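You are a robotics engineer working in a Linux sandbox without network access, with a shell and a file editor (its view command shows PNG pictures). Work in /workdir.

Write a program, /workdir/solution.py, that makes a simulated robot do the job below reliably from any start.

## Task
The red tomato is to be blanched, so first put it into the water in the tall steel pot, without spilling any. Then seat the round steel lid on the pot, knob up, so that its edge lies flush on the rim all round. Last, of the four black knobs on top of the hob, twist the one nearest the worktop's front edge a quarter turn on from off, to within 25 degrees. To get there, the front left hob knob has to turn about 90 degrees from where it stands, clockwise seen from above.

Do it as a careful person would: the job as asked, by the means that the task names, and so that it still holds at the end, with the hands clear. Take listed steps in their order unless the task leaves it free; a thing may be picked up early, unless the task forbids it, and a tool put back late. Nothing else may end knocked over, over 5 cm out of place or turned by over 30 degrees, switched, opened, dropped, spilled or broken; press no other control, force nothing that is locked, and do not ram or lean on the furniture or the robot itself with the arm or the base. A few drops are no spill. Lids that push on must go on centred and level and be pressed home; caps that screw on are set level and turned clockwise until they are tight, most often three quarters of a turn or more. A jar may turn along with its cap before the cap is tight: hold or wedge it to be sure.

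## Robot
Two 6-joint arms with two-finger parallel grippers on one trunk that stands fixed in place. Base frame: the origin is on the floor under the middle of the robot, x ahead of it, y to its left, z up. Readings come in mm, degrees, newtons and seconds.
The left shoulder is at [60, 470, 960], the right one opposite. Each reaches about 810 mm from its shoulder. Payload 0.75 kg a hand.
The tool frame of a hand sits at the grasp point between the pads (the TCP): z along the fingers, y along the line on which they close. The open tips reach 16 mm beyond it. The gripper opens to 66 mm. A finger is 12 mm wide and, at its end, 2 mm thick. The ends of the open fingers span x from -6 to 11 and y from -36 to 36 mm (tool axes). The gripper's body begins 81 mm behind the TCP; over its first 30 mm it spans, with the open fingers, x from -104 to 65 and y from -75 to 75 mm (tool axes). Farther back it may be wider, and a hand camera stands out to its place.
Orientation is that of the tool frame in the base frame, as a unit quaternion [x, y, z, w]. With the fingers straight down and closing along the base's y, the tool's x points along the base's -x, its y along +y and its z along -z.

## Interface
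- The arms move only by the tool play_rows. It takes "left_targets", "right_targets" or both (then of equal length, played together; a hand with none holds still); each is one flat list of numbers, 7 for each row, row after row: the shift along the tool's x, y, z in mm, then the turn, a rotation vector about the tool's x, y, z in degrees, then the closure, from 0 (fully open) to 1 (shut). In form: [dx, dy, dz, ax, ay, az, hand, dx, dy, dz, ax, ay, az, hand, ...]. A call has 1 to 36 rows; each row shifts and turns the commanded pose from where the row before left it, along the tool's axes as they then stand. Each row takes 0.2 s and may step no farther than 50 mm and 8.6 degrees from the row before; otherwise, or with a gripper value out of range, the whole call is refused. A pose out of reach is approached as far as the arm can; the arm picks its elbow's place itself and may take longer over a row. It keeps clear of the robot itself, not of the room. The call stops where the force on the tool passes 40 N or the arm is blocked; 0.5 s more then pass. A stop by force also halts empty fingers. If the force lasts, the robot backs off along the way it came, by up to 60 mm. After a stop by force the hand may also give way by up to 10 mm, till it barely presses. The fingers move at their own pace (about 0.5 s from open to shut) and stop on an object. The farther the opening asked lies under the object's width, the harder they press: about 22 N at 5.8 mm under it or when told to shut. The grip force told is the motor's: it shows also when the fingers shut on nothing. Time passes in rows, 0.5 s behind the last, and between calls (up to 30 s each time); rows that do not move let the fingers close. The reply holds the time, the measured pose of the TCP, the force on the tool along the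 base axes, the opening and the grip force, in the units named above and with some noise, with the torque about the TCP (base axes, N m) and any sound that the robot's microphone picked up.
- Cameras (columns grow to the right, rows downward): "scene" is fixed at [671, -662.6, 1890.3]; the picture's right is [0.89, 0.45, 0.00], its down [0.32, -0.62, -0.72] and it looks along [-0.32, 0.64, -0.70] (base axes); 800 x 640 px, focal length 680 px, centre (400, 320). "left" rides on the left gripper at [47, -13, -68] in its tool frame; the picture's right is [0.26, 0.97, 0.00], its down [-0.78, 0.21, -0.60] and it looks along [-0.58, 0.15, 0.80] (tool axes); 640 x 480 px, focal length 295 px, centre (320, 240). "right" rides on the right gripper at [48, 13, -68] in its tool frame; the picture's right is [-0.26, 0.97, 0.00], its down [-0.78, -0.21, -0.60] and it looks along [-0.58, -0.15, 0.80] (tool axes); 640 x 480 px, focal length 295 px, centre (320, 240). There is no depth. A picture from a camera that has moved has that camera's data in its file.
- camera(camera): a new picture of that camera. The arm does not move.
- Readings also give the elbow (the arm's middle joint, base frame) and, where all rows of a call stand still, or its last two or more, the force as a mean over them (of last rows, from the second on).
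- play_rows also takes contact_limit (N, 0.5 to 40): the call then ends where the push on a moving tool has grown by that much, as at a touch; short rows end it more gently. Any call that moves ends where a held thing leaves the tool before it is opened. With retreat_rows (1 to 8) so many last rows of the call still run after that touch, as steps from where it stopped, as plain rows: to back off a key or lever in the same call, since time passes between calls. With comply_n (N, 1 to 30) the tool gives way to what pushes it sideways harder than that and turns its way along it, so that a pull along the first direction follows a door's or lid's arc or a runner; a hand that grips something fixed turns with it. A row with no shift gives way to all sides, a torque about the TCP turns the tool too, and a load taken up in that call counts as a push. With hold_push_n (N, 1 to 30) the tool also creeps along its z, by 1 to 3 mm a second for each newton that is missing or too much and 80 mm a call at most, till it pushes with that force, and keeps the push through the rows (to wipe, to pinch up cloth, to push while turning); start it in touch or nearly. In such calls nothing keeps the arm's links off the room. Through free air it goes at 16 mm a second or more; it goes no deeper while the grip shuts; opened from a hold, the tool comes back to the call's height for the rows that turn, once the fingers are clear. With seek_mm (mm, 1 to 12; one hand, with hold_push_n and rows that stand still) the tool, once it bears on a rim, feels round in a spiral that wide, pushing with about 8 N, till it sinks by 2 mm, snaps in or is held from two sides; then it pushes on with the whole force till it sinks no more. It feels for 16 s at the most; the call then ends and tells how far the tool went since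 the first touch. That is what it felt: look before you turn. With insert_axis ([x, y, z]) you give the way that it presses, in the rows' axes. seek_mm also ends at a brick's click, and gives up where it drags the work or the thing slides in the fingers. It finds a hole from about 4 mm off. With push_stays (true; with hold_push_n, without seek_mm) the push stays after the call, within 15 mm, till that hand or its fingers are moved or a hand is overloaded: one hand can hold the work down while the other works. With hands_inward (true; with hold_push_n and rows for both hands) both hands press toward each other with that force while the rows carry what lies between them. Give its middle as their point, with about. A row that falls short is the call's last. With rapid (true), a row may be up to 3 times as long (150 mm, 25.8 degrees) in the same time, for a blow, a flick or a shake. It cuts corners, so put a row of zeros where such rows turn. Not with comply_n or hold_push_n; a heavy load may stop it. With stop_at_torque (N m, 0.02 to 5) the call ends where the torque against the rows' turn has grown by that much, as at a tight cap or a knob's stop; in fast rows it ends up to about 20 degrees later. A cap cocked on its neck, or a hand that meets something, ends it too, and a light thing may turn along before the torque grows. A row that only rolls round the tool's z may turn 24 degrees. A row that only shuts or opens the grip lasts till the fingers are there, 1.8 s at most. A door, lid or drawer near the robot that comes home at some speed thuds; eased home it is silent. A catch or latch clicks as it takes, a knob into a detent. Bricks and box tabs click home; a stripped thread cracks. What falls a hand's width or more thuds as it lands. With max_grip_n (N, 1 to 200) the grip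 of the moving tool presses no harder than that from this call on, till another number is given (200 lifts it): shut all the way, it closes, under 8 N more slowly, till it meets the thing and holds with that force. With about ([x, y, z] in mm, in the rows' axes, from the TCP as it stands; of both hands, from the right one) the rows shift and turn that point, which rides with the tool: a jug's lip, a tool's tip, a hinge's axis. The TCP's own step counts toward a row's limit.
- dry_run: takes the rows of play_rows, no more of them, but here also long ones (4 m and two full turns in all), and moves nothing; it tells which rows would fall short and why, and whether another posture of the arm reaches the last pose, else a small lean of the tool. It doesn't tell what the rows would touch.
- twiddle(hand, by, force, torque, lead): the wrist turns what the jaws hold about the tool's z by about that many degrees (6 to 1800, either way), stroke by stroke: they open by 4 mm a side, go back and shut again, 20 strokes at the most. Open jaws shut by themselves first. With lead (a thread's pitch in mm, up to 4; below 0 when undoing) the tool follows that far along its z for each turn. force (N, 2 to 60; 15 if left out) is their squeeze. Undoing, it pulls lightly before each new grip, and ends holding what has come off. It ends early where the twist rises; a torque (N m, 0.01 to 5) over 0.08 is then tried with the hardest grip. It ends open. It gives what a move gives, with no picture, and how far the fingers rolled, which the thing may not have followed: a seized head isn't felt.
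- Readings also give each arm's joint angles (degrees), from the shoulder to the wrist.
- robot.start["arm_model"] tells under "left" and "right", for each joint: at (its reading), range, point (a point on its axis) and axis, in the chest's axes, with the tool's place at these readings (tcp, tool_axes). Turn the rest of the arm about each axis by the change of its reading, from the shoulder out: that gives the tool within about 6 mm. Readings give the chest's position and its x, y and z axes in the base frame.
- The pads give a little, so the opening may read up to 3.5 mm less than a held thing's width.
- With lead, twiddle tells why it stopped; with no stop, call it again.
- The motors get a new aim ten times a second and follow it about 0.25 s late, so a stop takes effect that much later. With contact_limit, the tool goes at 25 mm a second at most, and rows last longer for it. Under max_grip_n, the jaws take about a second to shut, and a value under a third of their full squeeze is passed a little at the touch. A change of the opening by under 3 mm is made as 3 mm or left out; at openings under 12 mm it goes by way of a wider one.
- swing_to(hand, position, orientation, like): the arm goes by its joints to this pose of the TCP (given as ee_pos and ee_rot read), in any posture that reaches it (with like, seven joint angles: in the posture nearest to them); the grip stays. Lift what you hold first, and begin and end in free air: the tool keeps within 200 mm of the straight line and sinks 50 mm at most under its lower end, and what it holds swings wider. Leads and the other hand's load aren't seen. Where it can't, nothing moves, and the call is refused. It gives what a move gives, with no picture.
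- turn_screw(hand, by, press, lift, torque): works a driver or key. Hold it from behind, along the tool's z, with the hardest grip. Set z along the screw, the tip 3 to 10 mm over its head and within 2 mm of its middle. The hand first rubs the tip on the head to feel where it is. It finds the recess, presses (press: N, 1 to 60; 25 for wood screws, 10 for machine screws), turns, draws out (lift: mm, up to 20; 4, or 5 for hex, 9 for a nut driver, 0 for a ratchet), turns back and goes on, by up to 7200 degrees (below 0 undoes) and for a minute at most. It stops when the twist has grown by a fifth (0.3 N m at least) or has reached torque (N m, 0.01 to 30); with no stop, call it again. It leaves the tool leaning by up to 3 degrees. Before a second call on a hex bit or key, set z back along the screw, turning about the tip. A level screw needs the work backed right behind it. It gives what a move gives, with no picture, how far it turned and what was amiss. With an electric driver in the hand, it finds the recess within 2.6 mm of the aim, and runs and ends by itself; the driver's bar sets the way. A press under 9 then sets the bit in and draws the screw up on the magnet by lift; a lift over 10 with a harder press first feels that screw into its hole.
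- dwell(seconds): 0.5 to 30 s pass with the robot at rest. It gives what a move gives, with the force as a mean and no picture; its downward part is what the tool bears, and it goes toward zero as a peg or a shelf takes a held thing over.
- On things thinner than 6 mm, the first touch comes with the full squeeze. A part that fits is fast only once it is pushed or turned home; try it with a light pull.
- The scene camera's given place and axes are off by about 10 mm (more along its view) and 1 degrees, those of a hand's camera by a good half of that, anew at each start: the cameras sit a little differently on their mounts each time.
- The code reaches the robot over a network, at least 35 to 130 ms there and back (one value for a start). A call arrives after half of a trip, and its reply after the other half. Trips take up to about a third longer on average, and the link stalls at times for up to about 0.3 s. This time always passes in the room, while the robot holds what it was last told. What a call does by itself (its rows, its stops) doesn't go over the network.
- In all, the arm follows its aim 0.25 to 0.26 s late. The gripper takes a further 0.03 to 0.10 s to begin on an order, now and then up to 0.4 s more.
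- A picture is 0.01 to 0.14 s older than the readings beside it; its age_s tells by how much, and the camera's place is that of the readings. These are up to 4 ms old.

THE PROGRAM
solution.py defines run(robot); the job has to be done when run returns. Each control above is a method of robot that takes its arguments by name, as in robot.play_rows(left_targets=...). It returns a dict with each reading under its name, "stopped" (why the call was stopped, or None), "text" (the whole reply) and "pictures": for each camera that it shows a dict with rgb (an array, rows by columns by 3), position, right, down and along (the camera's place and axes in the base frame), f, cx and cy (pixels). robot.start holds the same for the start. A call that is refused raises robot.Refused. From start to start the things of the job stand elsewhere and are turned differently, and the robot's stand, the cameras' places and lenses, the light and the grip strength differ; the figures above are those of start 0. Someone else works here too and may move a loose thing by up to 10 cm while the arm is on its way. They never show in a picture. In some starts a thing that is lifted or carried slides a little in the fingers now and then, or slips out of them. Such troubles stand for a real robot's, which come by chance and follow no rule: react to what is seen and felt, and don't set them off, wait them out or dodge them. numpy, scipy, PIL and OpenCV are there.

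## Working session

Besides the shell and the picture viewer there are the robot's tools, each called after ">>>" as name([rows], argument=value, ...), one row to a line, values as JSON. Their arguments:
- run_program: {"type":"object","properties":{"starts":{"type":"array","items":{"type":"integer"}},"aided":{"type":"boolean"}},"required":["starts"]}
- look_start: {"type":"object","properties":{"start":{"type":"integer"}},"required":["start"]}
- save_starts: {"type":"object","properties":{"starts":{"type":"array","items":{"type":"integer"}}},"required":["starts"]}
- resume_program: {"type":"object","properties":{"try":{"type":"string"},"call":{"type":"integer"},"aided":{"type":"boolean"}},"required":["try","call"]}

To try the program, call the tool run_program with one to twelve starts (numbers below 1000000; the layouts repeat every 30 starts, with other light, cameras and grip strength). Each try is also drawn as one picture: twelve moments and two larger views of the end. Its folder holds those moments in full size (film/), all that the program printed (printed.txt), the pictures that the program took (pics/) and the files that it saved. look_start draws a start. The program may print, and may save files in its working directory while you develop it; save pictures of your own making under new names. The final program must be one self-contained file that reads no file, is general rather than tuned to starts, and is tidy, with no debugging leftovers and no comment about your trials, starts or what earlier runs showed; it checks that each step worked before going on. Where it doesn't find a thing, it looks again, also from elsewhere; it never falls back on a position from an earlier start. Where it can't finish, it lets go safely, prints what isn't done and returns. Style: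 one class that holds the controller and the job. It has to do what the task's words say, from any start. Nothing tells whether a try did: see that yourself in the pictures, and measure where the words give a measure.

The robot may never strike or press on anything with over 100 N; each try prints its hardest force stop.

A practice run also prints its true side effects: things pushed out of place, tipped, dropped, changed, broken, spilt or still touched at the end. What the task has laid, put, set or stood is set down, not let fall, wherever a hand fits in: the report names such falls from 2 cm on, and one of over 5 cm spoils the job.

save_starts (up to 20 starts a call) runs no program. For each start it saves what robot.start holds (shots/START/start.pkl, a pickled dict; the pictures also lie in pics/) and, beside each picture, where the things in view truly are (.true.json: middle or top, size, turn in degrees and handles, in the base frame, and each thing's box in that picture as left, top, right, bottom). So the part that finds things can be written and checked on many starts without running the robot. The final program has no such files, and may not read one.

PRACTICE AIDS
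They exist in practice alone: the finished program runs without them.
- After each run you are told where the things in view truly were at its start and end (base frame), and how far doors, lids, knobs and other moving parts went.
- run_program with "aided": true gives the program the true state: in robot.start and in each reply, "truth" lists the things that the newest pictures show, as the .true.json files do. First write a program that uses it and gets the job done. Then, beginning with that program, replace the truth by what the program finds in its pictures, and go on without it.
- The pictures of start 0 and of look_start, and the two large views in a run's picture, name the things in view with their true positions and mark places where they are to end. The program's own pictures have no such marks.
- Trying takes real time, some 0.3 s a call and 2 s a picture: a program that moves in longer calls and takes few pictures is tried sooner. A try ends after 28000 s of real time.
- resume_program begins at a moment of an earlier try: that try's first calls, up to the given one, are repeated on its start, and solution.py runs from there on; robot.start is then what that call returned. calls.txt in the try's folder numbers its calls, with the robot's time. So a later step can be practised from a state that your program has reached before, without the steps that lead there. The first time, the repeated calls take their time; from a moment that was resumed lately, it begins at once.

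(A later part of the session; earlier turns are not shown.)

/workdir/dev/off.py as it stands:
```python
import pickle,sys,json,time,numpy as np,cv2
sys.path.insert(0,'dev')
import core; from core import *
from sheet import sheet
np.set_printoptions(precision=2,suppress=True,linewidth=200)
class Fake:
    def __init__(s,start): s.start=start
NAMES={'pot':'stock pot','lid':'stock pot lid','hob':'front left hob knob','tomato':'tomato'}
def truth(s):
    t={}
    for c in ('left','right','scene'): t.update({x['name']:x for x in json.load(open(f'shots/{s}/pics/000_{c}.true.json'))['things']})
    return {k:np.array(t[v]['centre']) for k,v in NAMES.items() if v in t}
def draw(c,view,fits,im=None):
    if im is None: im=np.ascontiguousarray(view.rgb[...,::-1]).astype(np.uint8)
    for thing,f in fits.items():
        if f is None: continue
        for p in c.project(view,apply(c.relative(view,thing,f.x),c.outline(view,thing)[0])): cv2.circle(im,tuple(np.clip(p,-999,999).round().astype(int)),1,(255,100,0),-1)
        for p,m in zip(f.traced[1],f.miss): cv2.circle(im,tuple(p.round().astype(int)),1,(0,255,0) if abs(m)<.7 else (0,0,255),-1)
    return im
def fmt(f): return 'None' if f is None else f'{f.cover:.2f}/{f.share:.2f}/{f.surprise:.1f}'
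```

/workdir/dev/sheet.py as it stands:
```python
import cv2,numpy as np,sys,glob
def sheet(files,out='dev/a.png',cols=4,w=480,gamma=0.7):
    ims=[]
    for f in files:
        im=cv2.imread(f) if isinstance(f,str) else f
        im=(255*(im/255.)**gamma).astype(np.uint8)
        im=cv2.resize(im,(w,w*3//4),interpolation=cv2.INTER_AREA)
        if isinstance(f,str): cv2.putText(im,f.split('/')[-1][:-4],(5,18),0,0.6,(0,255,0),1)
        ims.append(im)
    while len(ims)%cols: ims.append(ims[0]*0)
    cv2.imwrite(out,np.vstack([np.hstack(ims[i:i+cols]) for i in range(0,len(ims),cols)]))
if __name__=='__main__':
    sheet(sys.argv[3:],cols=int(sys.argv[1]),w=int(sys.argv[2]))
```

>>> run_program(starts=[66,67,69,72,73,74,75,78,82,83,86,87], aided=true)

```text
start 66: the program ran to its end; ended at 164 s after 99 calls; force stops 0; side effects: none; picture: runs/019_start66/film.png
truly, at the start (base frame, mm): tomato middle [294.0, -39.0, 955.0], turned -91.0 degrees; stock pot middle [422.0, 208.0, 1032.0], turned -176.0 degrees; stock pot lid middle [422.0, 513.0, 960.0], turned -174.0 degrees; front left hob knob middle [375.0, -218.0, 945.0], turned to 0.0 degrees (shut 0.0, open 165.0); dial middle [500.0, -400.0, 978.0], turned to 0.0 degrees (shut 0.0, open 355.0); kitchen timer middle [500.0, -400.0, 947.0], turned -90.0 degrees; back left hob knob middle [437.0, -218.0, 945.0], turned to 0.0 degrees (shut 0.0, open 165.0); lower microwave timer dial middle [530.0, 730.0, 1028.0], turned to 0.0 degrees (shut 0.0, open 300.0); back right hob knob middle [499.0, -218.0, 945.0], turned to 0.0 degrees (shut 0.0, open 165.0); front right hob knob middle [561.0, -218.0, 945.0], turned to 0.0 degrees (shut 0.0, open 165.0); oven function dial middle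 [260.0, 197.0, 836.0], turned to 0.0 degrees (shut 0.0, open 180.0)
truly, at the end (base frame, mm): stock pot middle [422.0, 208.0, 1032.0], turned -176.0 degrees; stock pot lid middle [421.0, 209.0, 1150.0], turned 142.0 degrees; front left hob knob middle [375.0, -218.0, 945.0], turned to 89.4 degrees (shut 0.0, open 165.0); dial middle [500.0, -400.0, 978.0], turned to 0.0 degrees (shut 0.0, open 355.0); kitchen timer middle [500.0, -400.0, 947.0], turned -90.0 degrees; back left hob knob middle [437.0, -218.0, 945.0], turned to 0.0 degrees (shut 0.0, open 165.0); back right hob knob middle [499.0, -218.0, 945.0], turned to 0.0 degrees (shut 0.0, open 165.0)
truly, parts that move: front left hob knob turns from 0 (shut) to 165 (open) degrees: 0 at the start, 0 to 89.4 on the way, 89.4 at the end; dial turns from 0 (shut) to 355 (open) degrees: 0 at the start, 0 to 0 on the way, 0 at the end; back left hob knob turns from 0 (shut) to 165 (open) degrees: 0 at the start, 0 to 0 on the way, 0 at the end; lower microwave timer dial turns from 0 (shut) to 300 (open) degrees: 0 at the start, 0 to 0 on the way, 0 at the end; back right hob knob turns from 0 (shut) to 165 (open) degrees: 0 at the start, 0 to 0 on the way, 0 at the end; front right hob knob turns from 0 (shut) to 165 (open) degrees: 0 at the start, 0 to 0 on the way, 0 at the end; oven function dial turns from 0 (shut) to 180 (open) degrees: 0 at the start, 0 to 0 on the way, 0 at the end; lower microwave power dial turns from 0 (shut) to 180 (open) degrees: 180 at the start, 180 to 180 on the way, 180 at the end

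start 67: the program ran to its end; ended at 142 s after 78 calls; force stops 0; side effects: none; picture: runs/019_start67/film.png
truly, at the start (base frame, mm): tomato middle [294.0, -39.0, 955.0], turned -91.0 degrees; stock pot middle [469.0, 200.0, 1032.0], turned -180.0 degrees; stock pot lid middle [379.0, 555.0, 960.0], turned -92.0 degrees; front left hob knob middle [375.0, -218.0, 945.0], turned to 0.0 degrees (shut 0.0, open 165.0); dial middle [500.0, -400.0, 978.0], turned to 0.0 degrees (shut 0.0, open 355.0); kitchen timer middle [500.0, -400.0, 947.0], turned -90.0 degrees; lower microwave power dial middle [530.0, 730.0, 1110.0], turned to 180.0 degrees (shut 0.0, open 180.0); back left hob knob middle [437.0, -218.0, 945.0], turned to 0.0 degrees (shut 0.0, open 165.0); back right hob knob middle [499.0, -218.0, 945.0], turned to 0.0 degrees (shut 0.0, open 165.0); upper microwave power dial middle [515.0, 759.0, 1362.0], turned to 180.0 degrees (shut 0.0, open 180.0); front right hob knob middle [561.0, -218.0, 945.0], turned to 0.0 degrees (shut 0.0, open 165.0)
truly, at the end (base frame, mm): stock pot middle [469.0, 200.0, 1032.0], turned -180.0 degrees; stock pot lid middle [470.0, 200.0, 1150.0], turned -142.0 degrees; front left hob knob middle [375.0, -218.0, 945.0], turned to 89.5 degrees (shut 0.0, open 165.0); dial middle [500.0, -400.0, 978.0], turned to 0.0 degrees (shut 0.0, open 355.0); kitchen timer middle [500.0, -400.0, 947.0], turned -90.0 degrees; upper microwave power dial middle [515.0, 759.0, 1362.0], turned to 180.0 degrees (shut 0.0, open 180.0); back left hob knob middle [437.0, -218.0, 945.0], turned to 0.0 degrees (shut 0.0, open 165.0); back right hob knob middle [499.0, -218.0, 945.0], turned to 0.0 degrees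 (shut 0.0, open 165.0)
truly, parts that move: front left hob knob turns from 0 (shut) to 165 (open) degrees: 0 at the start, 0 to 89.5 on the way, 89.5 at the end; dial turns from 0 (shut) to 355 (open) degrees: 0 at the start, 0 to 0 on the way, 0 at the end; lower microwave power dial turns from 0 (shut) to 180 (open) degrees: 180 at the start, 180 to 180 on the way, 180 at the end; back left hob knob turns from 0 (shut) to 165 (open) degrees: 0 at the start, 0 to 0 on the way, 0 at the end; back right hob knob turns from 0 (shut) to 165 (open) degrees: 0 at the start, 0 to 0 on the way, 0 at the end; upper microwave power dial turns from 0 (shut) to 180 (open) degrees: 180 at the start, 180 to 180 on the way, 180 at the end; front right hob knob turns from 0 (shut) to 165 (open) degrees: 0 at the start, 0 to 0 on the way, 0 at the end; lower microwave timer dial turns from 0 (shut) to 300 (open) degrees: 0 at the start, 0 to 0 on the way, 0 at the end

start 69: the program ran to its end; ended at 195 s after 113 calls; force stops 0; side effects: none; picture: runs/019_start69/film.png
truly, at the start (base frame, mm): tomato middle [294.0, -39.0, 955.0], turned -91.0 degrees; stock pot middle [468.0, 184.0, 1032.0], turned -16.0 degrees; stock pot lid middle [409.0, 514.0, 960.0], turned 173.0 degrees; front left hob knob middle [375.0, -218.0, 945.0], turned to 0.0 degrees (shut 0.0, open 165.0); dial middle [500.0, -400.0, 978.0], turned to 0.0 degrees (shut 0.0, open 355.0); kitchen timer middle [500.0, -400.0, 947.0], turned -90.0 degrees; lower microwave power dial middle [530.0, 730.0, 1110.0], turned to 180.0 degrees (shut 0.0, open 180.0); back left hob knob middle [437.0, -218.0, 945.0], turned to 0.0 degrees (shut 0.0, open 165.0); lower microwave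 timer dial middle [530.0, 730.0, 1028.0], turned to 0.0 degrees (shut 0.0, open 300.0); upper microwave timer dial middle [515.0, 759.0, 1280.0], turned to 0.0 degrees (shut 0.0, open 300.0); back right hob knob middle [499.0, -218.0, 945.0], turned to 0.0 degrees (shut 0.0, open 165.0); upper microwave power dial middle [515.0, 759.0, 1362.0], turned to 180.0 degrees (shut 0.0, open 180.0); front right hob knob middle [561.0, -218.0, 945.0], turned to 0.0 degrees (shut 0.0, open 165.0)
truly, at the end (base frame, mm): stock pot middle [467.0, 185.0, 1032.0], turned -16.0 degrees; stock pot lid middle [466.0, 186.0, 1150.0], turned 131.0 degrees; front left hob knob middle [375.0, -218.0, 945.0], turned to 89.4 degrees (shut 0.0, open 165.0); dial middle [500.0, -400.0, 978.0], turned to 0.0 degrees (shut 0.0, open 355.0); kitchen timer middle [500.0, -400.0, 947.0], turned -90.0 degrees; upper microwave timer dial middle [515.0, 759.0, 1280.0], turned to 0.0 degrees (shut 0.0, open 300.0); lower microwave power dial middle [530.0, 730.0, 1110.0], turned to 180.0 degrees (shut 0.0, open 180.0); upper microwave power dial middle [515.0, 759.0, 1362.0], turned to 180.0 degrees (shut 0.0, open 180.0); back left hob knob middle [437.0, -218.0, 945.0], turned to 0.0 degrees (shut 0.0, open 165.0); lower microwave timer dial middle [530.0, 730.0, 1028.0], turned to 0.0 degrees (shut 0.0, open 300.0); back right hob knob middle [499.0, -218.0, 945.0], turned to 0.0 degrees (shut 0.0, open 165.0)
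truly, parts that move: front left hob knob turns from 0 (shut) to 165 (open) degrees: 0 at the start, 0 to 89.4 on the way, 89.4 at the end; dial turns from 0 (shut) to 355 (open) degrees: 0 at the start, 0 to 0 on the way, 0 at the end; lower microwave power dial turns from 0 (shut) to 180 (open) degrees: 180 at the start, 180 to 180 on the way, 180 at the end; back left hob knob turns from 0 (shut) to 165 (open) degrees: 0 at the start, 0 to 0 on the way, 0 at the end; lower microwave timer dial turns from 0 (shut) to 300 (open) degrees: 0 at the start, 0 to 0 on the way, 0 at the end; upper microwave timer dial turns from 0 (shut) to 300 (open) degrees: 0 at the start, 0 to 0 on the way, 0 at the end; back right hob knob turns from 0 (shut) to 165 (open) degrees: 0 at the start, 0 to 0 on the way, 0 at the end; upper microwave power dial turns from 0 (shut) to 180 (open) degrees: 180 at the start, 180 to 180 on the way, 180 at the end
solution.py:1374: RuntimeWarning: invalid value encountered in arccos
  say(s.robot.n, 't%.0f' % s.read['clock'], hand, 'rows', len(path), 'to', goal[:3, 3].round(), 'tilt %.0f' % np.degrees(np.arccos(-goal[2, 2])), 'miss', (t[:3, 3] - goal[:3, 3]).round(1), 'F', np.round(s.read[hand + '_wrist_force']), 'w', s.read[hand + '_opening'], '' if ok else 'FAILED')

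start 72: the program ran to its end; ended at 141 s after 81 calls; force stops 0; side effects: none; picture: runs/019_start72/film.png
truly, at the start (base frame, mm): tomato middle [394.0, -39.0, 955.0], turned -91.0 degrees; stock pot middle [546.0, 183.0, 1032.0], turned 6.0 degrees; stock pot lid middle [518.0, 523.0, 960.0], turned -178.0 degrees; front left hob knob middle [475.0, -218.0, 945.0], turned to 0.0 degrees (shut 0.0, open 165.0); dial middle [600.0, -400.0, 978.0], turned to 0.0 degrees (shut 0.0, open 355.0); kitchen timer middle [600.0, -400.0, 947.0], turned -90.0 degrees; back left hob knob middle [537.0, -218.0, 945.0], turned to 0.0 degrees (shut 0.0, open 165.0); lower microwave power dial middle [630.0, 730.0, 1110.0], turned to 180.0 degrees (shut 0.0, open 180.0); oven function dial middle [360.0, 197.0, 836.0], turned to 0.0 degrees (shut 0.0, open 180.0); lower microwave timer dial middle [630.0, 730.0, 1028.0], turned to 0.0 degrees (shut 0.0, open 300.0); upper microwave timer dial middle [615.0, 759.0, 1280.0], turned to 0.0 degrees (shut 0.0, open 300.0); back right hob knob middle [599.0, -218.0, 945.0], turned to 0.0 degrees (shut 0.0, open 165.0)
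truly, at the end (base frame, mm): stock pot middle [546.0, 183.0, 1032.0], turned 6.0 degrees; stock pot lid middle [545.0, 183.0, 1150.0], turned 144.0 degrees; front left hob knob middle [475.0, -218.0, 945.0], turned to 89.5 degrees (shut 0.0, open 165.0); dial middle [600.0, -400.0, 978.0], turned to 0.0 degrees (shut 0.0, open 355.0); kitchen timer middle [600.0, -400.0, 947.0], turned -90.0 degrees; upper microwave timer dial middle [615.0, 759.0, 1280.0], turned to 0.0 degrees (shut 0.0, open 300.0); lower microwave power dial middle [630.0, 730.0, 1110.0], turned to 180.0 degrees (shut 0.0, open 180.0); back left hob knob middle [537.0, -218.0, 945.0], turned to 0.0 degrees (shut 0.0, open 165.0)
truly, parts that move: front left hob knob turns from 0 (shut) to 165 (open) degrees: 0 at the start, 0 to 89.5 on the way, 89.5 at the end; dial turns from 0 (shut) to 355 (open) degrees: 0 at the start, 0 to 0 on the way, 0 at the end; back left hob knob turns from 0 (shut) to 165 (open) degrees: 0 at the start, 0 to 0 on the way, 0 at the end; lower microwave power dial turns from 0 (shut) to 180 (open) degrees: 180 at the start, 180 to 180 on the way, 180 at the end; oven function dial turns from 0 (shut) to 180 (open) degrees: 0 at the start, 0 to 0 on the way, 0 at the end; lower microwave timer dial turns from 0 (shut) to 300 (open) degrees: 0 at the start, 0 to 0 on the way, 0 at the end; upper microwave timer dial turns from 0 (shut) to 300 (open) degrees: 0 at the start, 0 to 0 on the way, 0 at the end; back right hob knob turns from 0 (shut) to 165 (open) degrees: 0 at the start, 0 to 0 on the way, 0 at the end

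start 73: the program ran to its end; ended at 152 s after 85 calls; force stops 0; side effects: none; picture: runs/019_start73/film.png
truly, at the start (base frame, mm): tomato middle [294.0, -39.0, 955.0], turned -91.0 degrees; stock pot middle [437.0, 177.0, 1032.0], turned 20.0 degrees; stock pot lid middle [350.0, 560.0, 960.0], turned 1.0 degrees; front left hob knob middle [375.0, -218.0, 945.0], turned to 0.0 degrees (shut 0.0, open 165.0); dial middle [500.0, -400.0, 978.0], turned to 0.0 degrees (shut 0.0, open 355.0); kitchen timer middle [500.0, -400.0, 947.0], turned -90.0 degrees; lower microwave power dial middle [530.0, 730.0, 1110.0], turned to 180.0 degrees (shut 0.0, open 180.0); back left hob knob middle [437.0, -218.0, 945.0], turned to 0.0 degrees (shut 0.0, open 165.0); lower microwave timer dial middle [530.0, 730.0, 1028.0], turned to 0.0 degrees (shut 0.0, open 300.0); upper microwave timer dial middle [515.0, 759.0, 1280.0], turned to 0.0 degrees (shut 0.0, open 300.0); back right hob knob middle [499.0, -218.0, 945.0], turned to 0.0 degrees (shut 0.0, open 165.0); front right hob knob middle [561.0, -218.0, 945.0], turned to 0.0 degrees (shut 0.0, open 165.0)
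truly, at the end (base frame, mm): stock pot middle [437.0, 177.0, 1032.0], turned 20.0 degrees; stock pot lid middle [437.0, 179.0, 1150.0], turned -53.0 degrees; front left hob knob middle [375.0, -218.0, 945.0], turned to 89.5 degrees (shut 0.0, open 165.0); dial middle [500.0, -400.0, 978.0], turned to 0.0 degrees (shut 0.0, open 355.0); kitchen timer middle [500.0, -400.0, 947.0], turned -90.0 degrees; upper microwave timer dial middle [515.0, 759.0, 1280.0], turned to 0.0 degrees (shut 0.0, open 300.0); lower microwave power dial middle [530.0, 730.0, 1110.0], turned to 180.0 degrees (shut 0.0, open 180.0); lower microwave timer dial middle [530.0, 730.0, 1028.0], turned to 0.0 degrees (shut 0.0, open 300.0); back left hob knob middle [437.0, -218.0, 945.0], turned to 0.0 degrees (shut 0.0, open 165.0); back right hob knob middle [499.0, -218.0, 945.0], turned to 0.0 degrees (shut 0.0, open 165.0)
truly, parts that move: front left hob knob turns from 0 (shut) to 165 (open) degrees: 0 at the start, 0 to 89.5 on the way, 89.5 at the end; dial turns from 0 (shut) to 355 (open) degrees: 0 at the start, 0 to 0 on the way, 0 at the end; lower microwave power dial turns from 0 (shut) to 180 (open) degrees: 180 at the start, 180 to 180 on the way, 180 at the end; back left hob knob turns from 0 (shut) to 165 (open) degrees: 0 at the start, 0 to 0 on the way, 0 at the end; lower microwave timer dial turns from 0 (shut) to 300 (open) degrees: 0 at the start, 0 to 0 on the way, 0 at the end; upper microwave timer dial turns from 0 (shut) to 300 (open) degrees: 0 at the start, 0 to 0 on the way, 0 at the end; back right hob knob turns from 0 (shut) to 165 (open) degrees: 0 at the start, 0 to 0 on the way, 0 at the end; front right hob knob turns from 0 (shut) to 165 (open) degrees: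 0 at the start, 0 to 0 on the way, 0 at the end

start 74: the program ran to its end; ended at 155 s after 86 calls; force stops 0; side effects: none; picture: runs/019_start74/film.png
truly, at the start (base frame, mm): tomato middle [394.0, -39.0, 955.0], turned -91.0 degrees; stock pot middle [510.0, 212.0, 1032.0], turned 179.0 degrees; stock pot lid middle [542.0, 525.0, 960.0], turned -69.0 degrees; front left hob knob middle [475.0, -218.0, 945.0], turned to 0.0 degrees (shut 0.0, open 165.0); dial middle [600.0, -400.0, 978.0], turned to 0.0 degrees (shut 0.0, open 355.0); kitchen timer middle [600.0, -400.0, 947.0], turned -90.0 degrees; back left hob knob middle [537.0, -218.0, 945.0], turned to 0.0 degrees (shut 0.0, open 165.0); lower microwave power dial middle [630.0, 730.0, 1110.0], turned to 180.0 degrees (shut 0.0, open 180.0); oven function dial middle [360.0, 197.0, 836.0], turned to 0.0 degrees (shut 0.0, open 180.0); lower microwave timer dial middle [630.0, 730.0, 1028.0], turned to 0.0 degrees (shut 0.0, open 300.0); upper microwave timer dial middle [615.0, 759.0, 1280.0], turned to 0.0 degrees (shut 0.0, open 300.0); back right hob knob middle [599.0, -218.0, 945.0], turned to 0.0 degrees (shut 0.0, open 165.0)
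truly, at the end (base frame, mm): stock pot middle [510.0, 212.0, 1032.0], turned 179.0 degrees; stock pot lid middle [508.0, 213.0, 1150.0], turned -106.0 degrees; front left hob knob middle [475.0, -218.0, 945.0], turned to 90.3 degrees (shut 0.0, open 165.0); dial middle [600.0, -400.0, 978.0], turned to 0.0 degrees (shut 0.0, open 355.0); upper microwave timer dial middle [615.0, 759.0, 1280.0], turned to 0.0 degrees (shut 0.0, open 300.0); kitchen timer middle [600.0, -400.0, 947.0], turned -90.0 degrees; lower microwave power dial middle [630.0, 730.0, 1110.0], turned to 180.0 degrees (shut 0.0, open 180.0); upper microwave power dial middle [615.0, 759.0, 1362.0], turned to 180.0 degrees (shut 0.0, open 180.0)
truly, parts that move: front left hob knob turns from 0 (shut) to 165 (open) degrees: 0 at the start, 0 to 90.3 on the way, 90.3 at the end; dial turns from 0 (shut) to 355 (open) degrees: 0 at the start, 0 to 0 on the way, 0 at the end; back left hob knob turns from 0 (shut) to 165 (open) degrees: 0 at the start, 0 to 0 on the way, 0 at the end; lower microwave power dial turns from 0 (shut) to 180 (open) degrees: 180 at the start, 180 to 180 on the way, 180 at the end; oven function dial turns from 0 (shut) to 180 (open) degrees: 0 at the start, 0 to 0 on the way, 0 at the end; lower microwave timer dial turns from 0 (shut) to 300 (open) degrees: 0 at the start, 0 to 0 on the way, 0 at the end; upper microwave timer dial turns from 0 (shut) to 300 (open) degrees: 0 at the start, 0 to 0 on the way, 0 at the end; back right hob knob turns from 0 (shut) to 165 (open) degrees: 0 at the start, 0 to 0 on the way, 0 at the end

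start 75: the program ran to its end; ended at 141 s after 78 calls; force stops 0; side effects: none; picture: runs/019_start75/film.png
truly, at the start (base frame, mm): tomato middle [394.0, -39.0, 955.0], turned -91.0 degrees; stock pot middle [524.0, 155.0, 1032.0], turned -176.0 degrees; stock pot lid middle [538.0, 449.0, 960.0], turned 176.0 degrees; front left hob knob middle [475.0, -218.0, 945.0], turned to 0.0 degrees (shut 0.0, open 165.0); dial middle [600.0, -400.0, 978.0], turned to 0.0 degrees (shut 0.0, open 355.0); kitchen timer middle [600.0, -400.0, 947.0], turned -90.0 degrees; back left hob knob middle [537.0, -218.0, 945.0], turned to 0.0 degrees (shut 0.0, open 165.0); lower microwave power dial middle [630.0, 730.0, 1110.0], turned to 180.0 degrees (shut 0.0, open 180.0); oven function dial middle [360.0, 197.0, 836.0], turned to 0.0 degrees (shut 0.0, open 180.0); lower microwave timer dial middle [630.0, 730.0, 1028.0], turned to 0.0 degrees (shut 0.0, open 300.0); upper microwave timer dial middle [615.0, 759.0, 1280.0], turned to 0.0 degrees (shut 0.0, open 300.0); back right hob knob middle [599.0, -218.0, 945.0], turned to 0.0 degrees (shut 0.0, open 165.0)
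truly, at the end (base frame, mm): stock pot middle [524.0, 155.0, 1032.0], turned -176.0 degrees; stock pot lid middle [524.0, 155.0, 1150.0], turned 144.0 degrees; front left hob knob middle [475.0, -218.0, 945.0], turned to 89.5 degrees (shut 0.0, open 165.0); dial middle [600.0, -400.0, 978.0], turned to 0.0 degrees (shut 0.0, open 355.0); kitchen timer middle [600.0, -400.0, 947.0], turned -90.0 degrees; upper microwave timer dial middle [615.0, 759.0, 1280.0], turned to 0.0 degrees (shut 0.0, open 300.0); lower microwave power dial middle [630.0, 730.0, 1110.0], turned to 180.0 degrees (shut 0.0, open 180.0)
truly, parts that move: front left hob knob turns from 0 (shut) to 165 (open) degrees: 0 at the start, 0 to 89.5 on the way, 89.5 at the end; dial turns from 0 (shut) to 355 (open) degrees: 0 at the start, 0 to 0 on the way, 0 at the end; back left hob knob turns from 0 (shut) to 165 (open) degrees: 0 at the start, 0 to 0 on the way, 0 at the end; lower microwave power dial turns from 0 (shut) to 180 (open) degrees: 180 at the start, 180 to 180 on the way, 180 at the end; oven function dial turns from 0 (shut) to 180 (open) degrees: 0 at the start, 0 to 0 on the way, 0 at the end; lower microwave timer dial turns from 0 (shut) to 300 (open) degrees: 0 at the start, 0 to 0 on the way, 0 at the end; upper microwave timer dial turns from 0 (shut) to 300 (open) degrees: 0 at the start, 0 to 0 on the way, 0 at the end; back right hob knob turns from 0 (shut) to 165 (open) degrees: 0 at the start, 0 to 0 on the way, 0 at the end

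start 78: the program ran to its end; ended at 139 s after 81 calls; force stops 0; side effects: none; picture: runs/019_start78/film.png
truly, at the start (base frame, mm): tomato middle [294.0, -39.0, 955.0], turned -91.0 degrees; stock pot middle [421.0, 189.0, 1032.0], turned 4.0 degrees; stock pot lid middle [361.0, 539.0, 960.0], turned 79.0 degrees; front left hob knob middle [375.0, -218.0, 945.0], turned to 0.0 degrees (shut 0.0, open 165.0); dial middle [500.0, -400.0, 978.0], turned to 0.0 degrees (shut 0.0, open 355.0); kitchen timer middle [500.0, -400.0, 947.0], turned -90.0 degrees; lower microwave power dial middle [530.0, 730.0, 1110.0], turned to 180.0 degrees (shut 0.0, open 180.0); back left hob knob middle [437.0, -218.0, 945.0], turned to 0.0 degrees (shut 0.0, open 165.0); lower microwave timer dial middle [530.0, 730.0, 1028.0], turned to 0.0 degrees (shut 0.0, open 300.0); upper microwave timer dial middle [515.0, 759.0, 1280.0], turned to 0.0 degrees (shut 0.0, open 300.0); back right hob knob middle [499.0, -218.0, 945.0], turned to 0.0 degrees (shut 0.0, open 165.0); front right hob knob middle [561.0, -218.0, 945.0], turned to 0.0 degrees (shut 0.0, open 165.0)
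truly, at the end (base frame, mm): stock pot middle [421.0, 189.0, 1032.0], turned 4.0 degrees; stock pot lid middle [421.0, 189.0, 1150.0], turned 29.0 degrees; front left hob knob middle [375.0, -218.0, 945.0], turned to 89.4 degrees (shut 0.0, open 165.0); dial middle [500.0, -400.0, 978.0], turned to 0.0 degrees (shut 0.0, open 355.0); kitchen timer middle [500.0, -400.0, 947.0], turned -90.0 degrees; upper microwave timer dial middle [515.0, 759.0, 1280.0], turned to 0.0 degrees (shut 0.0, open 300.0); lower microwave power dial middle [530.0, 730.0, 1110.0], turned to 180.0 degrees (shut 0.0, open 180.0); lower microwave timer dial middle [530.0, 730.0, 1028.0], turned to 0.0 degrees (shut 0.0, open 300.0); back left hob knob middle [437.0, -218.0, 945.0], turned to 0.0 degrees (shut 0.0, open 165.0); back right hob knob middle [499.0, -218.0, 945.0], turned to 0.0 degrees (shut 0.0, open 165.0)
truly, parts that move: front left hob knob turns from 0 (shut) to 165 (open) degrees: 0 at the start, 0 to 89.4 on the way, 89.4 at the end; dial turns from 0 (shut) to 355 (open) degrees: 0 at the start, 0 to 0 on the way, 0 at the end; lower microwave power dial turns from 0 (shut) to 180 (open) degrees: 180 at the start, 180 to 180 on the way, 180 at the end; back left hob knob turns from 0 (shut) to 165 (open) degrees: 0 at the start, 0 to 0 on the way, 0 at the end; lower microwave timer dial turns from 0 (shut) to 300 (open) degrees: 0 at the start, 0 to 0 on the way, 0 at the end; upper microwave timer dial turns from 0 (shut) to 300 (open) degrees: 0 at the start, 0 to 0 on the way, 0 at the end; back right hob knob turns from 0 (shut) to 165 (open) degrees: 0 at the start, 0 to 0 on the way, 0 at the end; front right hob knob turns from 0 (shut) to 165 (open) degrees: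 0 at the start, 0 to 0 on the way, 0 at the end

start 82: the program ran to its end; ended at 143 s after 83 calls; force stops 0; side effects: none; picture: runs/019_start82/film.png
truly, at the start (base frame, mm): tomato middle [294.0, -39.0, 955.0], turned -91.0 degrees; stock pot middle [467.0, 197.0, 1032.0], turned -16.0 degrees; stock pot lid middle [484.0, 536.0, 960.0], turned 94.0 degrees; front left hob knob middle [375.0, -218.0, 945.0], turned to 0.0 degrees (shut 0.0, open 165.0); dial middle [500.0, -400.0, 978.0], turned to 0.0 degrees (shut 0.0, open 355.0); kitchen timer middle [500.0, -400.0, 947.0], turned -90.0 degrees; lower microwave power dial middle [530.0, 730.0, 1110.0], turned to 180.0 degrees (shut 0.0, open 180.0); back left hob knob middle [437.0, -218.0, 945.0], turned to 0.0 degrees (shut 0.0, open 165.0); lower microwave timer dial middle [530.0, 730.0, 1028.0], turned to 0.0 degrees (shut 0.0, open 300.0); back right hob knob middle [499.0, -218.0, 945.0], turned to 0.0 degrees (shut 0.0, open 165.0); front right hob knob middle [561.0, -218.0, 945.0], turned to 0.0 degrees (shut 0.0, open 165.0); oven function dial middle [260.0, 197.0, 836.0], turned to 0.0 degrees (shut 0.0, open 180.0)
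truly, at the end (base frame, mm): stock pot middle [467.0, 197.0, 1032.0], turned -16.0 degrees; stock pot lid middle [467.0, 198.0, 1150.0], turned 51.0 degrees; front left hob knob middle [375.0, -218.0, 945.0], turned to 89.3 degrees (shut 0.0, open 165.0); dial middle [500.0, -400.0, 978.0], turned to 0.0 degrees (shut 0.0, open 355.0); kitchen timer middle [500.0, -400.0, 947.0], turned -90.0 degrees; lower microwave power dial middle [530.0, 730.0, 1110.0], turned to 180.0 degrees (shut 0.0, open 180.0); back left hob knob middle [437.0, -218.0, 945.0], turned to 0.0 degrees (shut 0.0, open 165.0); lower microwave timer dial middle [530.0, 730.0, 1028.0], turned to 0.0 degrees (shut 0.0, open 300.0); back right hob knob middle [499.0, -218.0, 945.0], turned to 0.0 degrees (shut 0.0, open 165.0)
truly, parts that move: front left hob knob turns from 0 (shut) to 165 (open) degrees: 0 at the start, 0 to 89.3 on the way, 89.3 at the end; dial turns from 0 (shut) to 355 (open) degrees: 0 at the start, 0 to 0 on the way, 0 at the end; lower microwave power dial turns from 0 (shut) to 180 (open) degrees: 180 at the start, 180 to 180 on the way, 180 at the end; back left hob knob turns from 0 (shut) to 165 (open) degrees: 0 at the start, 0 to 0 on the way, 0 at the end; lower microwave timer dial turns from 0 (shut) to 300 (open) degrees: 0 at the start, 0 to 0 on the way, 0 at the end; back right hob knob turns from 0 (shut) to 165 (open) degrees: 0 at the start, 0 to 0 on the way, 0 at the end; front right hob knob turns from 0 (shut) to 165 (open) degrees: 0 at the start, 0 to 0 on the way, 0 at the end; oven function dial turns from 0 (shut) to 180 (open) degrees: 0 at the start, 0 to 0 on the way, 0 at the end

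start 83: the program ran to its end; ended at 152 s after 91 calls; force stops 0; side effects: none; picture: runs/019_start83/film.png
truly, at the start (base frame, mm): tomato middle [294.0, -39.0, 955.0], turned -91.0 degrees; stock pot middle [414.0, 163.0, 1032.0], turned 176.0 degrees; stock pot lid middle [441.0, 469.0, 960.0], turned -6.0 degrees; front left hob knob middle [375.0, -218.0, 945.0], turned to 0.0 degrees (shut 0.0, open 165.0); dial middle [500.0, -400.0, 978.0], turned to 0.0 degrees (shut 0.0, open 355.0); kitchen timer middle [500.0, -400.0, 947.0], turned -90.0 degrees; lower microwave power dial middle [530.0, 730.0, 1110.0], turned to 180.0 degrees (shut 0.0, open 180.0); back left hob knob middle [437.0, -218.0, 945.0], turned to 0.0 degrees (shut 0.0, open 165.0); lower microwave timer dial middle [530.0, 730.0, 1028.0], turned to 0.0 degrees (shut 0.0, open 300.0); back right hob knob middle [499.0, -218.0, 945.0], turned to 0.0 degrees (shut 0.0, open 165.0); front right hob knob middle [561.0, -218.0, 945.0], turned to 0.0 degrees (shut 0.0, open 165.0)
truly, at the end (base frame, mm): stock pot middle [414.0, 163.0, 1032.0], turned 176.0 degrees; stock pot lid middle [414.0, 164.0, 1150.0], turned -48.0 degrees; front left hob knob middle [375.0, -218.0, 945.0], turned to 90.0 degrees (shut 0.0, open 165.0); dial middle [500.0, -400.0, 978.0], turned to 0.0 degrees (shut 0.0, open 355.0); kitchen timer middle [500.0, -400.0, 947.0], turned -90.0 degrees; lower microwave power dial middle [530.0, 730.0, 1110.0], turned to 180.0 degrees (shut 0.0, open 180.0); lower microwave timer dial middle [530.0, 730.0, 1028.0], turned to 0.0 degrees (shut 0.0, open 300.0); back left hob knob middle [437.0, -218.0, 945.0], turned to 0.0 degrees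 (shut 0.0, open 165.0); back right hob knob middle [499.0, -218.0, 945.0], turned to 0.0 degrees (shut 0.0, open 165.0)
truly, parts that move: front left hob knob turns from 0 (shut) to 165 (open) degrees: 0 at the start, 0 to 90 on the way, 90 at the end; dial turns from 0 (shut) to 355 (open) degrees: 0 at the start, 0 to 0 on the way, 0 at the end; lower microwave power dial turns from 0 (shut) to 180 (open) degrees: 180 at the start, 180 to 180 on the way, 180 at the end; back left hob knob turns from 0 (shut) to 165 (open) degrees: 0 at the start, 0 to 0 on the way, 0 at the end; lower microwave timer dial turns from 0 (shut) to 300 (open) degrees: 0 at the start, 0 to 0 on the way, 0 at the end; back right hob knob turns from 0 (shut) to 165 (open) degrees: 0 at the start, 0 to 0 on the way, 0 at the end; front right hob knob turns from 0 (shut) to 165 (open) degrees: 0 at the start, 0 to 0 on the way, 0 at the end; upper microwave timer dial turns from 0 (shut) to 300 (open) degrees: 0 at the start, 0 to 0 on the way, 0 at the end

start 86: the program ran to its end; ended at 165 s after 94 calls; force stops 0; side effects: none; picture: runs/019_start86/film.png
truly, at the start (base frame, mm): tomato middle [294.0, -39.0, 955.0], turned -91.0 degrees; stock pot middle [499.0, 126.0, 1032.0], turned -96.0 degrees; stock pot lid middle [417.0, 513.0, 960.0], turned -125.0 degrees; front left hob knob middle [375.0, -218.0, 945.0], turned to 0.0 degrees (shut 0.0, open 165.0); dial middle [500.0, -400.0, 978.0], turned to 0.0 degrees (shut 0.0, open 355.0); kitchen timer middle [500.0, -400.0, 947.0], turned -90.0 degrees; lower microwave power dial middle [530.0, 730.0, 1110.0], turned to 180.0 degrees (shut 0.0, open 180.0); back left hob knob middle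 [437.0, -218.0, 945.0], turned to 0.0 degrees (shut 0.0, open 165.0); lower microwave timer dial middle [530.0, 730.0, 1028.0], turned to 0.0 degrees (shut 0.0, open 300.0); upper microwave timer dial middle [515.0, 759.0, 1280.0], turned to 0.0 degrees (shut 0.0, open 300.0); back right hob knob middle [499.0, -218.0, 945.0], turned to 0.0 degrees (shut 0.0, open 165.0); upper microwave power dial middle [515.0, 759.0, 1362.0], turned to 180.0 degrees (shut 0.0, open 180.0); front right hob knob middle [561.0, -218.0, 945.0], turned to 0.0 degrees (shut 0.0, open 165.0)
truly, at the end (base frame, mm): stock pot middle [499.0, 126.0, 1032.0], turned -95.0 degrees; stock pot lid middle [498.0, 127.0, 1150.0], turned -170.0 degrees; front left hob knob middle [375.0, -218.0, 945.0], turned to 89.7 degrees (shut 0.0, open 165.0); dial middle [500.0, -400.0, 978.0], turned to 0.0 degrees (shut 0.0, open 355.0); upper microwave timer dial middle [515.0, 759.0, 1280.0], turned to 0.0 degrees (shut 0.0, open 300.0); kitchen timer middle [500.0, -400.0, 947.0], turned -90.0 degrees; lower microwave power dial middle [530.0, 730.0, 1110.0], turned to 180.0 degrees (shut 0.0, open 180.0); upper microwave power dial middle [515.0, 759.0, 1362.0], turned to 180.0 degrees (shut 0.0, open 180.0); lower microwave timer dial middle [530.0, 730.0, 1028.0], turned to 0.0 degrees (shut 0.0, open 300.0); back left hob knob middle [437.0, -218.0, 945.0], turned to 0.0 degrees (shut 0.0, open 165.0); back right hob knob middle [499.0, -218.0, 945.0], turned to 0.0 degrees (shut 0.0, open 165.0)
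truly, parts that move: front left hob knob turns from 0 (shut) to 165 (open) degrees: 0 at the start, 0 to 89.7 on the way, 89.7 at the end; dial turns from 0 (shut) to 355 (open) degrees: 0 at the start, 0 to 0 on the way, 0 at the end; lower microwave power dial turns from 0 (shut) to 180 (open) degrees: 180 at the start, 180 to 180 on the way, 180 at the end; back left hob knob turns from 0 (shut) to 165 (open) degrees: 0 at the start, 0 to 0 on the way, 0 at the end; lower microwave timer dial turns from 0 (shut) to 300 (open) degrees: 0 at the start, 0 to 0 on the way, 0 at the end; upper microwave timer dial turns from 0 (shut) to 300 (open) degrees: 0 at the start, 0 to 0 on the way, 0 at the end; back right hob knob turns from 0 (shut) to 165 (open) degrees: 0 at the start, 0 to 0 on the way, 0 at the end; upper microwave power dial turns from 0 (shut) to 180 (open) degrees: 180 at the start, 180 to 180 on the way, 180 at the end

start 87: the program ran to its end; ended at 150 s after 84 calls; force stops 0; side effects: none; picture: runs/019_start87/film.png
truly, at the start (base frame, mm): tomato middle [294.0, -39.0, 955.0], turned -91.0 degrees; stock pot middle [421.0, 153.0, 1032.0], turned -10.0 degrees; stock pot lid middle [397.0, 510.0, 960.0], turned 40.0 degrees; front left hob knob middle [375.0, -218.0, 945.0], turned to 0.0 degrees (shut 0.0, open 165.0); dial middle [500.0, -400.0, 978.0], turned to 0.0 degrees (shut 0.0, open 355.0); kitchen timer middle [500.0, -400.0, 947.0], turned -90.0 degrees; lower microwave power dial middle [530.0, 730.0, 1110.0], turned to 180.0 degrees (shut 0.0, open 180.0); back left hob knob middle [437.0, -218.0, 945.0], turned to 0.0 degrees (shut 0.0, open 165.0); lower microwave timer dial middle [530.0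, 730.0, 1028.0], turned to 0.0 degrees (shut 0.0, open 300.0); back right hob knob middle [499.0, -218.0, 945.0], turned to 0.0 degrees (shut 0.0, open 165.0); front right hob knob middle [561.0, -218.0, 945.0], turned to 0.0 degrees (shut 0.0, open 165.0)
truly, at the end (base frame, mm): stock pot middle [421.0, 153.0, 1032.0], turned -10.0 degrees; stock pot lid middle [420.0, 155.0, 1150.0], turned -8.0 degrees; front left hob knob middle [375.0, -218.0, 945.0], turned to 89.6 degrees (shut 0.0, open 165.0); dial middle [500.0, -400.0, 978.0], turned to 0.0 degrees (shut 0.0, open 355.0); kitchen timer middle [500.0, -400.0, 947.0], turned -90.0 degrees; lower microwave power dial middle [530.0, 730.0, 1110.0], turned to 180.0 degrees (shut 0.0, open 180.0); lower microwave timer dial middle [530.0, 730.0, 1028.0], turned to 0.0 degrees (shut 0.0, open 300.0); back left hob knob middle [437.0, -218.0, 945.0], turned to 0.0 degrees (shut 0.0, open 165.0); back right hob knob middle [499.0, -218.0, 945.0], turned to 0.0 degrees (shut 0.0, open 165.0)
truly, parts that move: front left hob knob turns from 0 (shut) to 165 (open) degrees: 0 at the start, 0 to 89.6 on the way, 89.6 at the end; dial turns from 0 (shut) to 355 (open) degrees: 0 at the start, 0 to 0 on the way, 0 at the end; lower microwave power dial turns from 0 (shut) to 180 (open) degrees: 180 at the start, 180 to 180 on the way, 180 at the end; back left hob knob turns from 0 (shut) to 165 (open) degrees: 0 at the start, 0 to 0 on the way, 0 at the end; lower microwave timer dial turns from 0 (shut) to 300 (open) degrees: 0 at the start, 0 to 0 on the way, 0 at the end; back right hob knob turns from 0 (shut) to 165 (open) degrees: 0 at the start, 0 to 0 on the way, 0 at the end; front right hob knob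 turns from 0 (shut) to 165 (open) degrees: 0 at the start, 0 to 0 on the way, 0 at the end; upper microwave power dial turns from 0 (shut) to 180 (open) degrees: 180 at the start, 180 to 180 on the way, 180 at the end
```

```bash
cd /workdir && python3 dev/sm.py 019
```

```text
019_start66: tom1 lid2 knob1 F30 el51 w58.4/37.7/37.5/29.9 rel z972.[ 0.6 -0.4 -0.1] ang87.0 T tilt [-0.4 0. ] rel [-1.1 1.3 4. ] [1120, 1180] NO:22l-pot,63s-pot 
    STOPPED 44 stopped in row 5 (left hand): the held thing left the tool; 
    44 t81 left rows 23 to [ 420.  211. 1208.] tilt 27 miss [ -7.9 326.1 -71.3] F [3. 0. 8.] w 0.0 FAILED
    == place_lid -> False
019_start67: tom1 lid1 knob1 F29 el52 w57.4/37.5/29.4 rel z972.[ 1.7 -0.8 0.1] ang87.0 T tilt [-0. 0.1] rel [0.9 0.1 3.3] [1120, 1180] NO:22l-pot,49s-pot 
019_start69: tom1 lid2 knob1 F28 el50 w57.2/37.8/37.2/29.6 rel z972.[ 0.6 -1.9 1.5] ang84.0 F tilt [ 0. -0.2] rel [-2.9 1.2 5.2] T tilt [-0.1 -0.2] rel [-1.1 1. 4.4] [1120, 1180] NO:0s-lid,8l-lid,10l-lid 
     14 see left hob ok 0.54/1.00/1.8 moved [9.5 3.6 0. ] err [ -1.9 -1.7 936. ]
     16 see left tomato ok moved [8.7 6.8 0. ] err [ -0.1 -0.6 956. ]
    == lid_is_seated -> False
    PRINTED (-goal[2, 2])), 'miss', (t[:3, 3] - goal[:3, 3]).round(1), 'F', np.round(s.read[hand + '_wrist_force']), 'w', s.read[hand + '_opening'], '' if ok else 'FAILED')
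019_start72: tom1 lid1 knob1 F28 el50 w56.2/37.8/30.0 rel z972.[0.6 2.4 1.3] angNone/87.0 T tilt [-0.3 -0. ] rel [-0.8 0.1 4. ] [1120, 1180] NO:0s-lid,38l-lid 
019_start73: tom1 lid1 knob1 F28 el51 w54.9/37.4/29.6 rel z972.[ 1.7 -0.2 1.2] ang87.0 T tilt [-0.1 0.1] rel [0.5 2.2 4.5] [1120, 1180] NO:22l-pot 
019_start74: tom1 lid1 knob1 F32 el51 w54.9/37.4/30.1 rel z972.[0.8 1.2 3.3] ang87.0 T tilt [-0.2 -0.1] rel [-1.7 0.3 4.5] [1120, 1180] NO: 
019_start75: tom1 lid1 knob1 F30 el52 w55.4/37.8/29.9 rel z972.[0.9 0. 3.3] ang84.0 T tilt [-0.2 -0.1] rel [-0.1 0.1 4.5] [1120, 1180] NO:45s-pot,48s-pot 
019_start78: tom1 lid1 knob1 F30 el50 w55.2/37.2/30.0 rel z972.[1.3 1.2 1.3] ang87.0 T tilt [-0.1 -0.2] rel [ 0.3 -0.6 4. ] [1120, 1180] NO:23l-pot,50s-pot 
019_start82: tom1 lid1 knob1 F29 el51 w58.0/37.2/30.0 rel z972.[ 0.9 -1.9 1.8] ang87.0 T tilt [-0.3 0.1] rel [0.5 1.1 4.3] [1120, 1180] NO:24l-pot,47s-pot,51s-pot 
019_start83: tom1 lid2 knob1 F29 el50 w56.2/37.2/29.6 rel z972.[-0.7 -1. 0.8] ang87.0 T tilt [-0.2 0. ] rel [0.8 1.2 4.3] [1120, 1180] NO:22l-pot,58s-pot 
     39 see left lid ok None 0.42/0.82/1.8 moved [79.6 16.9 0. ] err [ 2.1 -1.8 -18.9] tilt [-0. 0.]
    == take_lid -> False
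019_start86: tom1 lid2 knob1 F28 el52 w57.0/37.8/30.1 rel z972.[ 0.6 -0.3 5.3] ang87.0 T tilt [-0.3 -0. ] rel [-0.6 1.5 4. ] [1120, 1180] NO:0s-hob,23l-pot,48l-lid 
     39 see left lid ok None 0.47/0.76/2.2 moved [99.6 0. -0.1] err [ -6.7 4.1 -19.2] tilt [-0. -0.]
    == take_lid -> False
019_start87: tom1 lid1 knob1 F25 el54 w55.5/37.2/29.4 rel z972.[0.7 0.2 1.5] ang87.0 T tilt [-0.2 -0.2] rel [-0.9 0.9 4.3] [1120, 1180] NO:48s-pot 
```

```bash
cd /workdir && grep -n "" runs/019_start69/out.txt | sed -n 1,40p | cut -c1-170; cat dev/show.py; cat dev/rp.py
```

```text
1:== survey
2:  0 see scene pot ok 0.77/0.81/1.4 moved [-19.7  24.4  -0. ] err [  -7.7   -9.6 1127. ]
3:  0 see scene hob ok 0.72/0.97/0.9 moved [-24.4 -21.2   0. ] err [ -9.   -8.8 936. ]
4:  0 see scene lid NO 0.28/0.34/4.5
5:  0 see scene tomato ok  moved [-194.9 -196.3    0. ] err [ -8.9  -7.3 956. ]
6:  2 see left fingers ok 0.96/0.96/2.8
7:  4 see right fingers ok 0.99/0.99/2.2
8:== find left pot
9:5 t11 left rows 18 to [ 409.  296. 1287.] tilt 55 miss [ 0.4  1.  -0.3] F [-12.   1. -13.] w 65.9 
10:  6 see left pot ok 0.89/0.97/0.9 moved [-3.4  4.7 -0. ] err [ -10.7   -4.2 1126.9]
11:== find left lid
12:7 t15 left rows 10 to [ 371.   74. 1220.] tilt 43 miss [ 1.1  0.3 -2.1] F [-8. 10. -8.] w 65.9 
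13:  8 see left lid NO 0.15/0.24/2.5
14:9 t18 left rows 9 to [ 231.  -63. 1148.] tilt 40 miss [ 2.5 -0.3 -0.6] F [-6. 17. -9.] w 65.9 
15:  10 see left lid NO 0.21/0.29/1.9
16:11 t24 left rows 19 to [ 472.  340. 1286.] tilt 51 miss [ 1.1  0.3 -0.1] F [15. -2. 13.] w 65.9 
17:  12 see left lid ok 0.47/0.81/1.7 moved [-58.8 165.6   0.1] err [  2.2   1.6 -18.9] tilt [0. 0.]
18:== find left hob
19:13 t29 left rows 18 to [ 259.  -68. 1149.] tilt 50 miss [-1.1  0.3  2.9] F [1. 2. 5.] w 65.9 
20:  14 see left hob ok 0.54/1.00/1.8 moved [9.5 3.6 0. ] err [ -1.9  -1.7 936. ]
21:== find left tomato
22:15 t32 left rows 5 to [ 265.   -4. 1098.] tilt 34 miss [-2.2 -0.8  0.3] F [  7. -18.   6.] w 65.9 
23:  16 see left tomato ok  moved [8.7 6.8 0. ] err [ -0.1  -0.6 956. ]
24:== take_tomato
25:17 t37 left rows 16 to [ 281.  -16. 1052.] tilt 16 miss [-0.8 -0.2  1. ] F [-8. 20. -9.] w 65.9 
26:  18 see left tomato ok  moved [-2.  -0.9  0. ] err [ -2.1  -1.5 956. ]
27:19 t39 left rows 7 to [286. -30. 999.] tilt 16 miss [0.4 0.8 1.3] F [-1. -2.  6.] w 65.9 
28:  20 see left tomato ok  moved [-0.2 -0.3  0. ] err [ -2.3  -1.8 956. ]
29:21 t41 left rows 6 to [291. -40. 959.] tilt 16 miss [-0.7 -0.5 -1.5] F [-6. 14. -1.] w 65.9 
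30:22 grip left 1.0 57.2 4.9
31:23 t46 left rows 7 to [ 292.  -41. 1036.] tilt 16 miss [ 0.4  0.7 -2. ] F [-10.  23. -11.] w 57.0 
32:== take_tomato -> True
33:== lower_tomato
34:24 t51 left rows 17 to [ 494.  164. 1181.] tilt 62 miss [ 0.3 -0.2 -3.5] F [ 14. -11.   6.] w 57.0 
35:  25 see scene pot ok 0.60/0.77/0.5 moved [-0.   0.1 -0. ] err [   2.4   -2.1 1126.8]
36:  26 see left pot ok 0.23/0.84/0.8 moved [0.4 0.1 0. ] err [   2.8   -2.  1126.8]
37:27 t58 left rows 18 to [473. 178. 972.] tilt 16 miss [ 0.6 -1.9  1.5] F [-14.   9.  -4.] w 57.2 
38:28 grip left 0.0 65.9 0.0
39:29 t63 left rows 14 to [ 495.  165. 1177.] tilt 62 miss [ 0.6 -0.6  2.8] F [ 14. -10.   8.] w 65.9 
40:== lower_tomato -> True
import sys,pickle,numpy as np,cv2
sys.path.insert(0,'dev')
from sheet import sheet
LOG,V=pickle.load(open(f'runs/{sys.argv[1]}/log.pkl','rb'));ims=[]
for n in map(int,sys.argv[4:]):
    for cam,p in LOG[n][2]['pictures'].items():
        im=np.ascontiguousarray(p['rgb'][...,::-1]).copy();cv2.putText(im,f'{n} {cam}',(5,25),0,.9,(0,255,0),2);ims.append(im)
sheet(ims,cols=int(sys.argv[2]),w=int(sys.argv[3]))
# replay helpers: rebuild the Cook as it was just before a logged spot()
from off import *
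class Rep:
    def __init__(s,run):
        s.LOG,s.V=pickle.load(open(f'runs/{run}/log.pkl','rb'))
    def at(s,n,thing=None,after=False,cam=None):
        i=[i for i,v in enumerate(s.V) if v[0]==n and (thing is None or v[2]==thing)][0];v=s.V[i]
        c=Cook(Fake(s.LOG[0][2]))
        for l in s.LOG[:n+1]: c.read.update(l[2])
        c.__dict__.update(pickle.loads(v[4]))
        view=c.view_of(v[1],s.LOG[n][2]['pictures'][v[1]])
        if after: c.spot(view,v[2])
        return c,view,v
```

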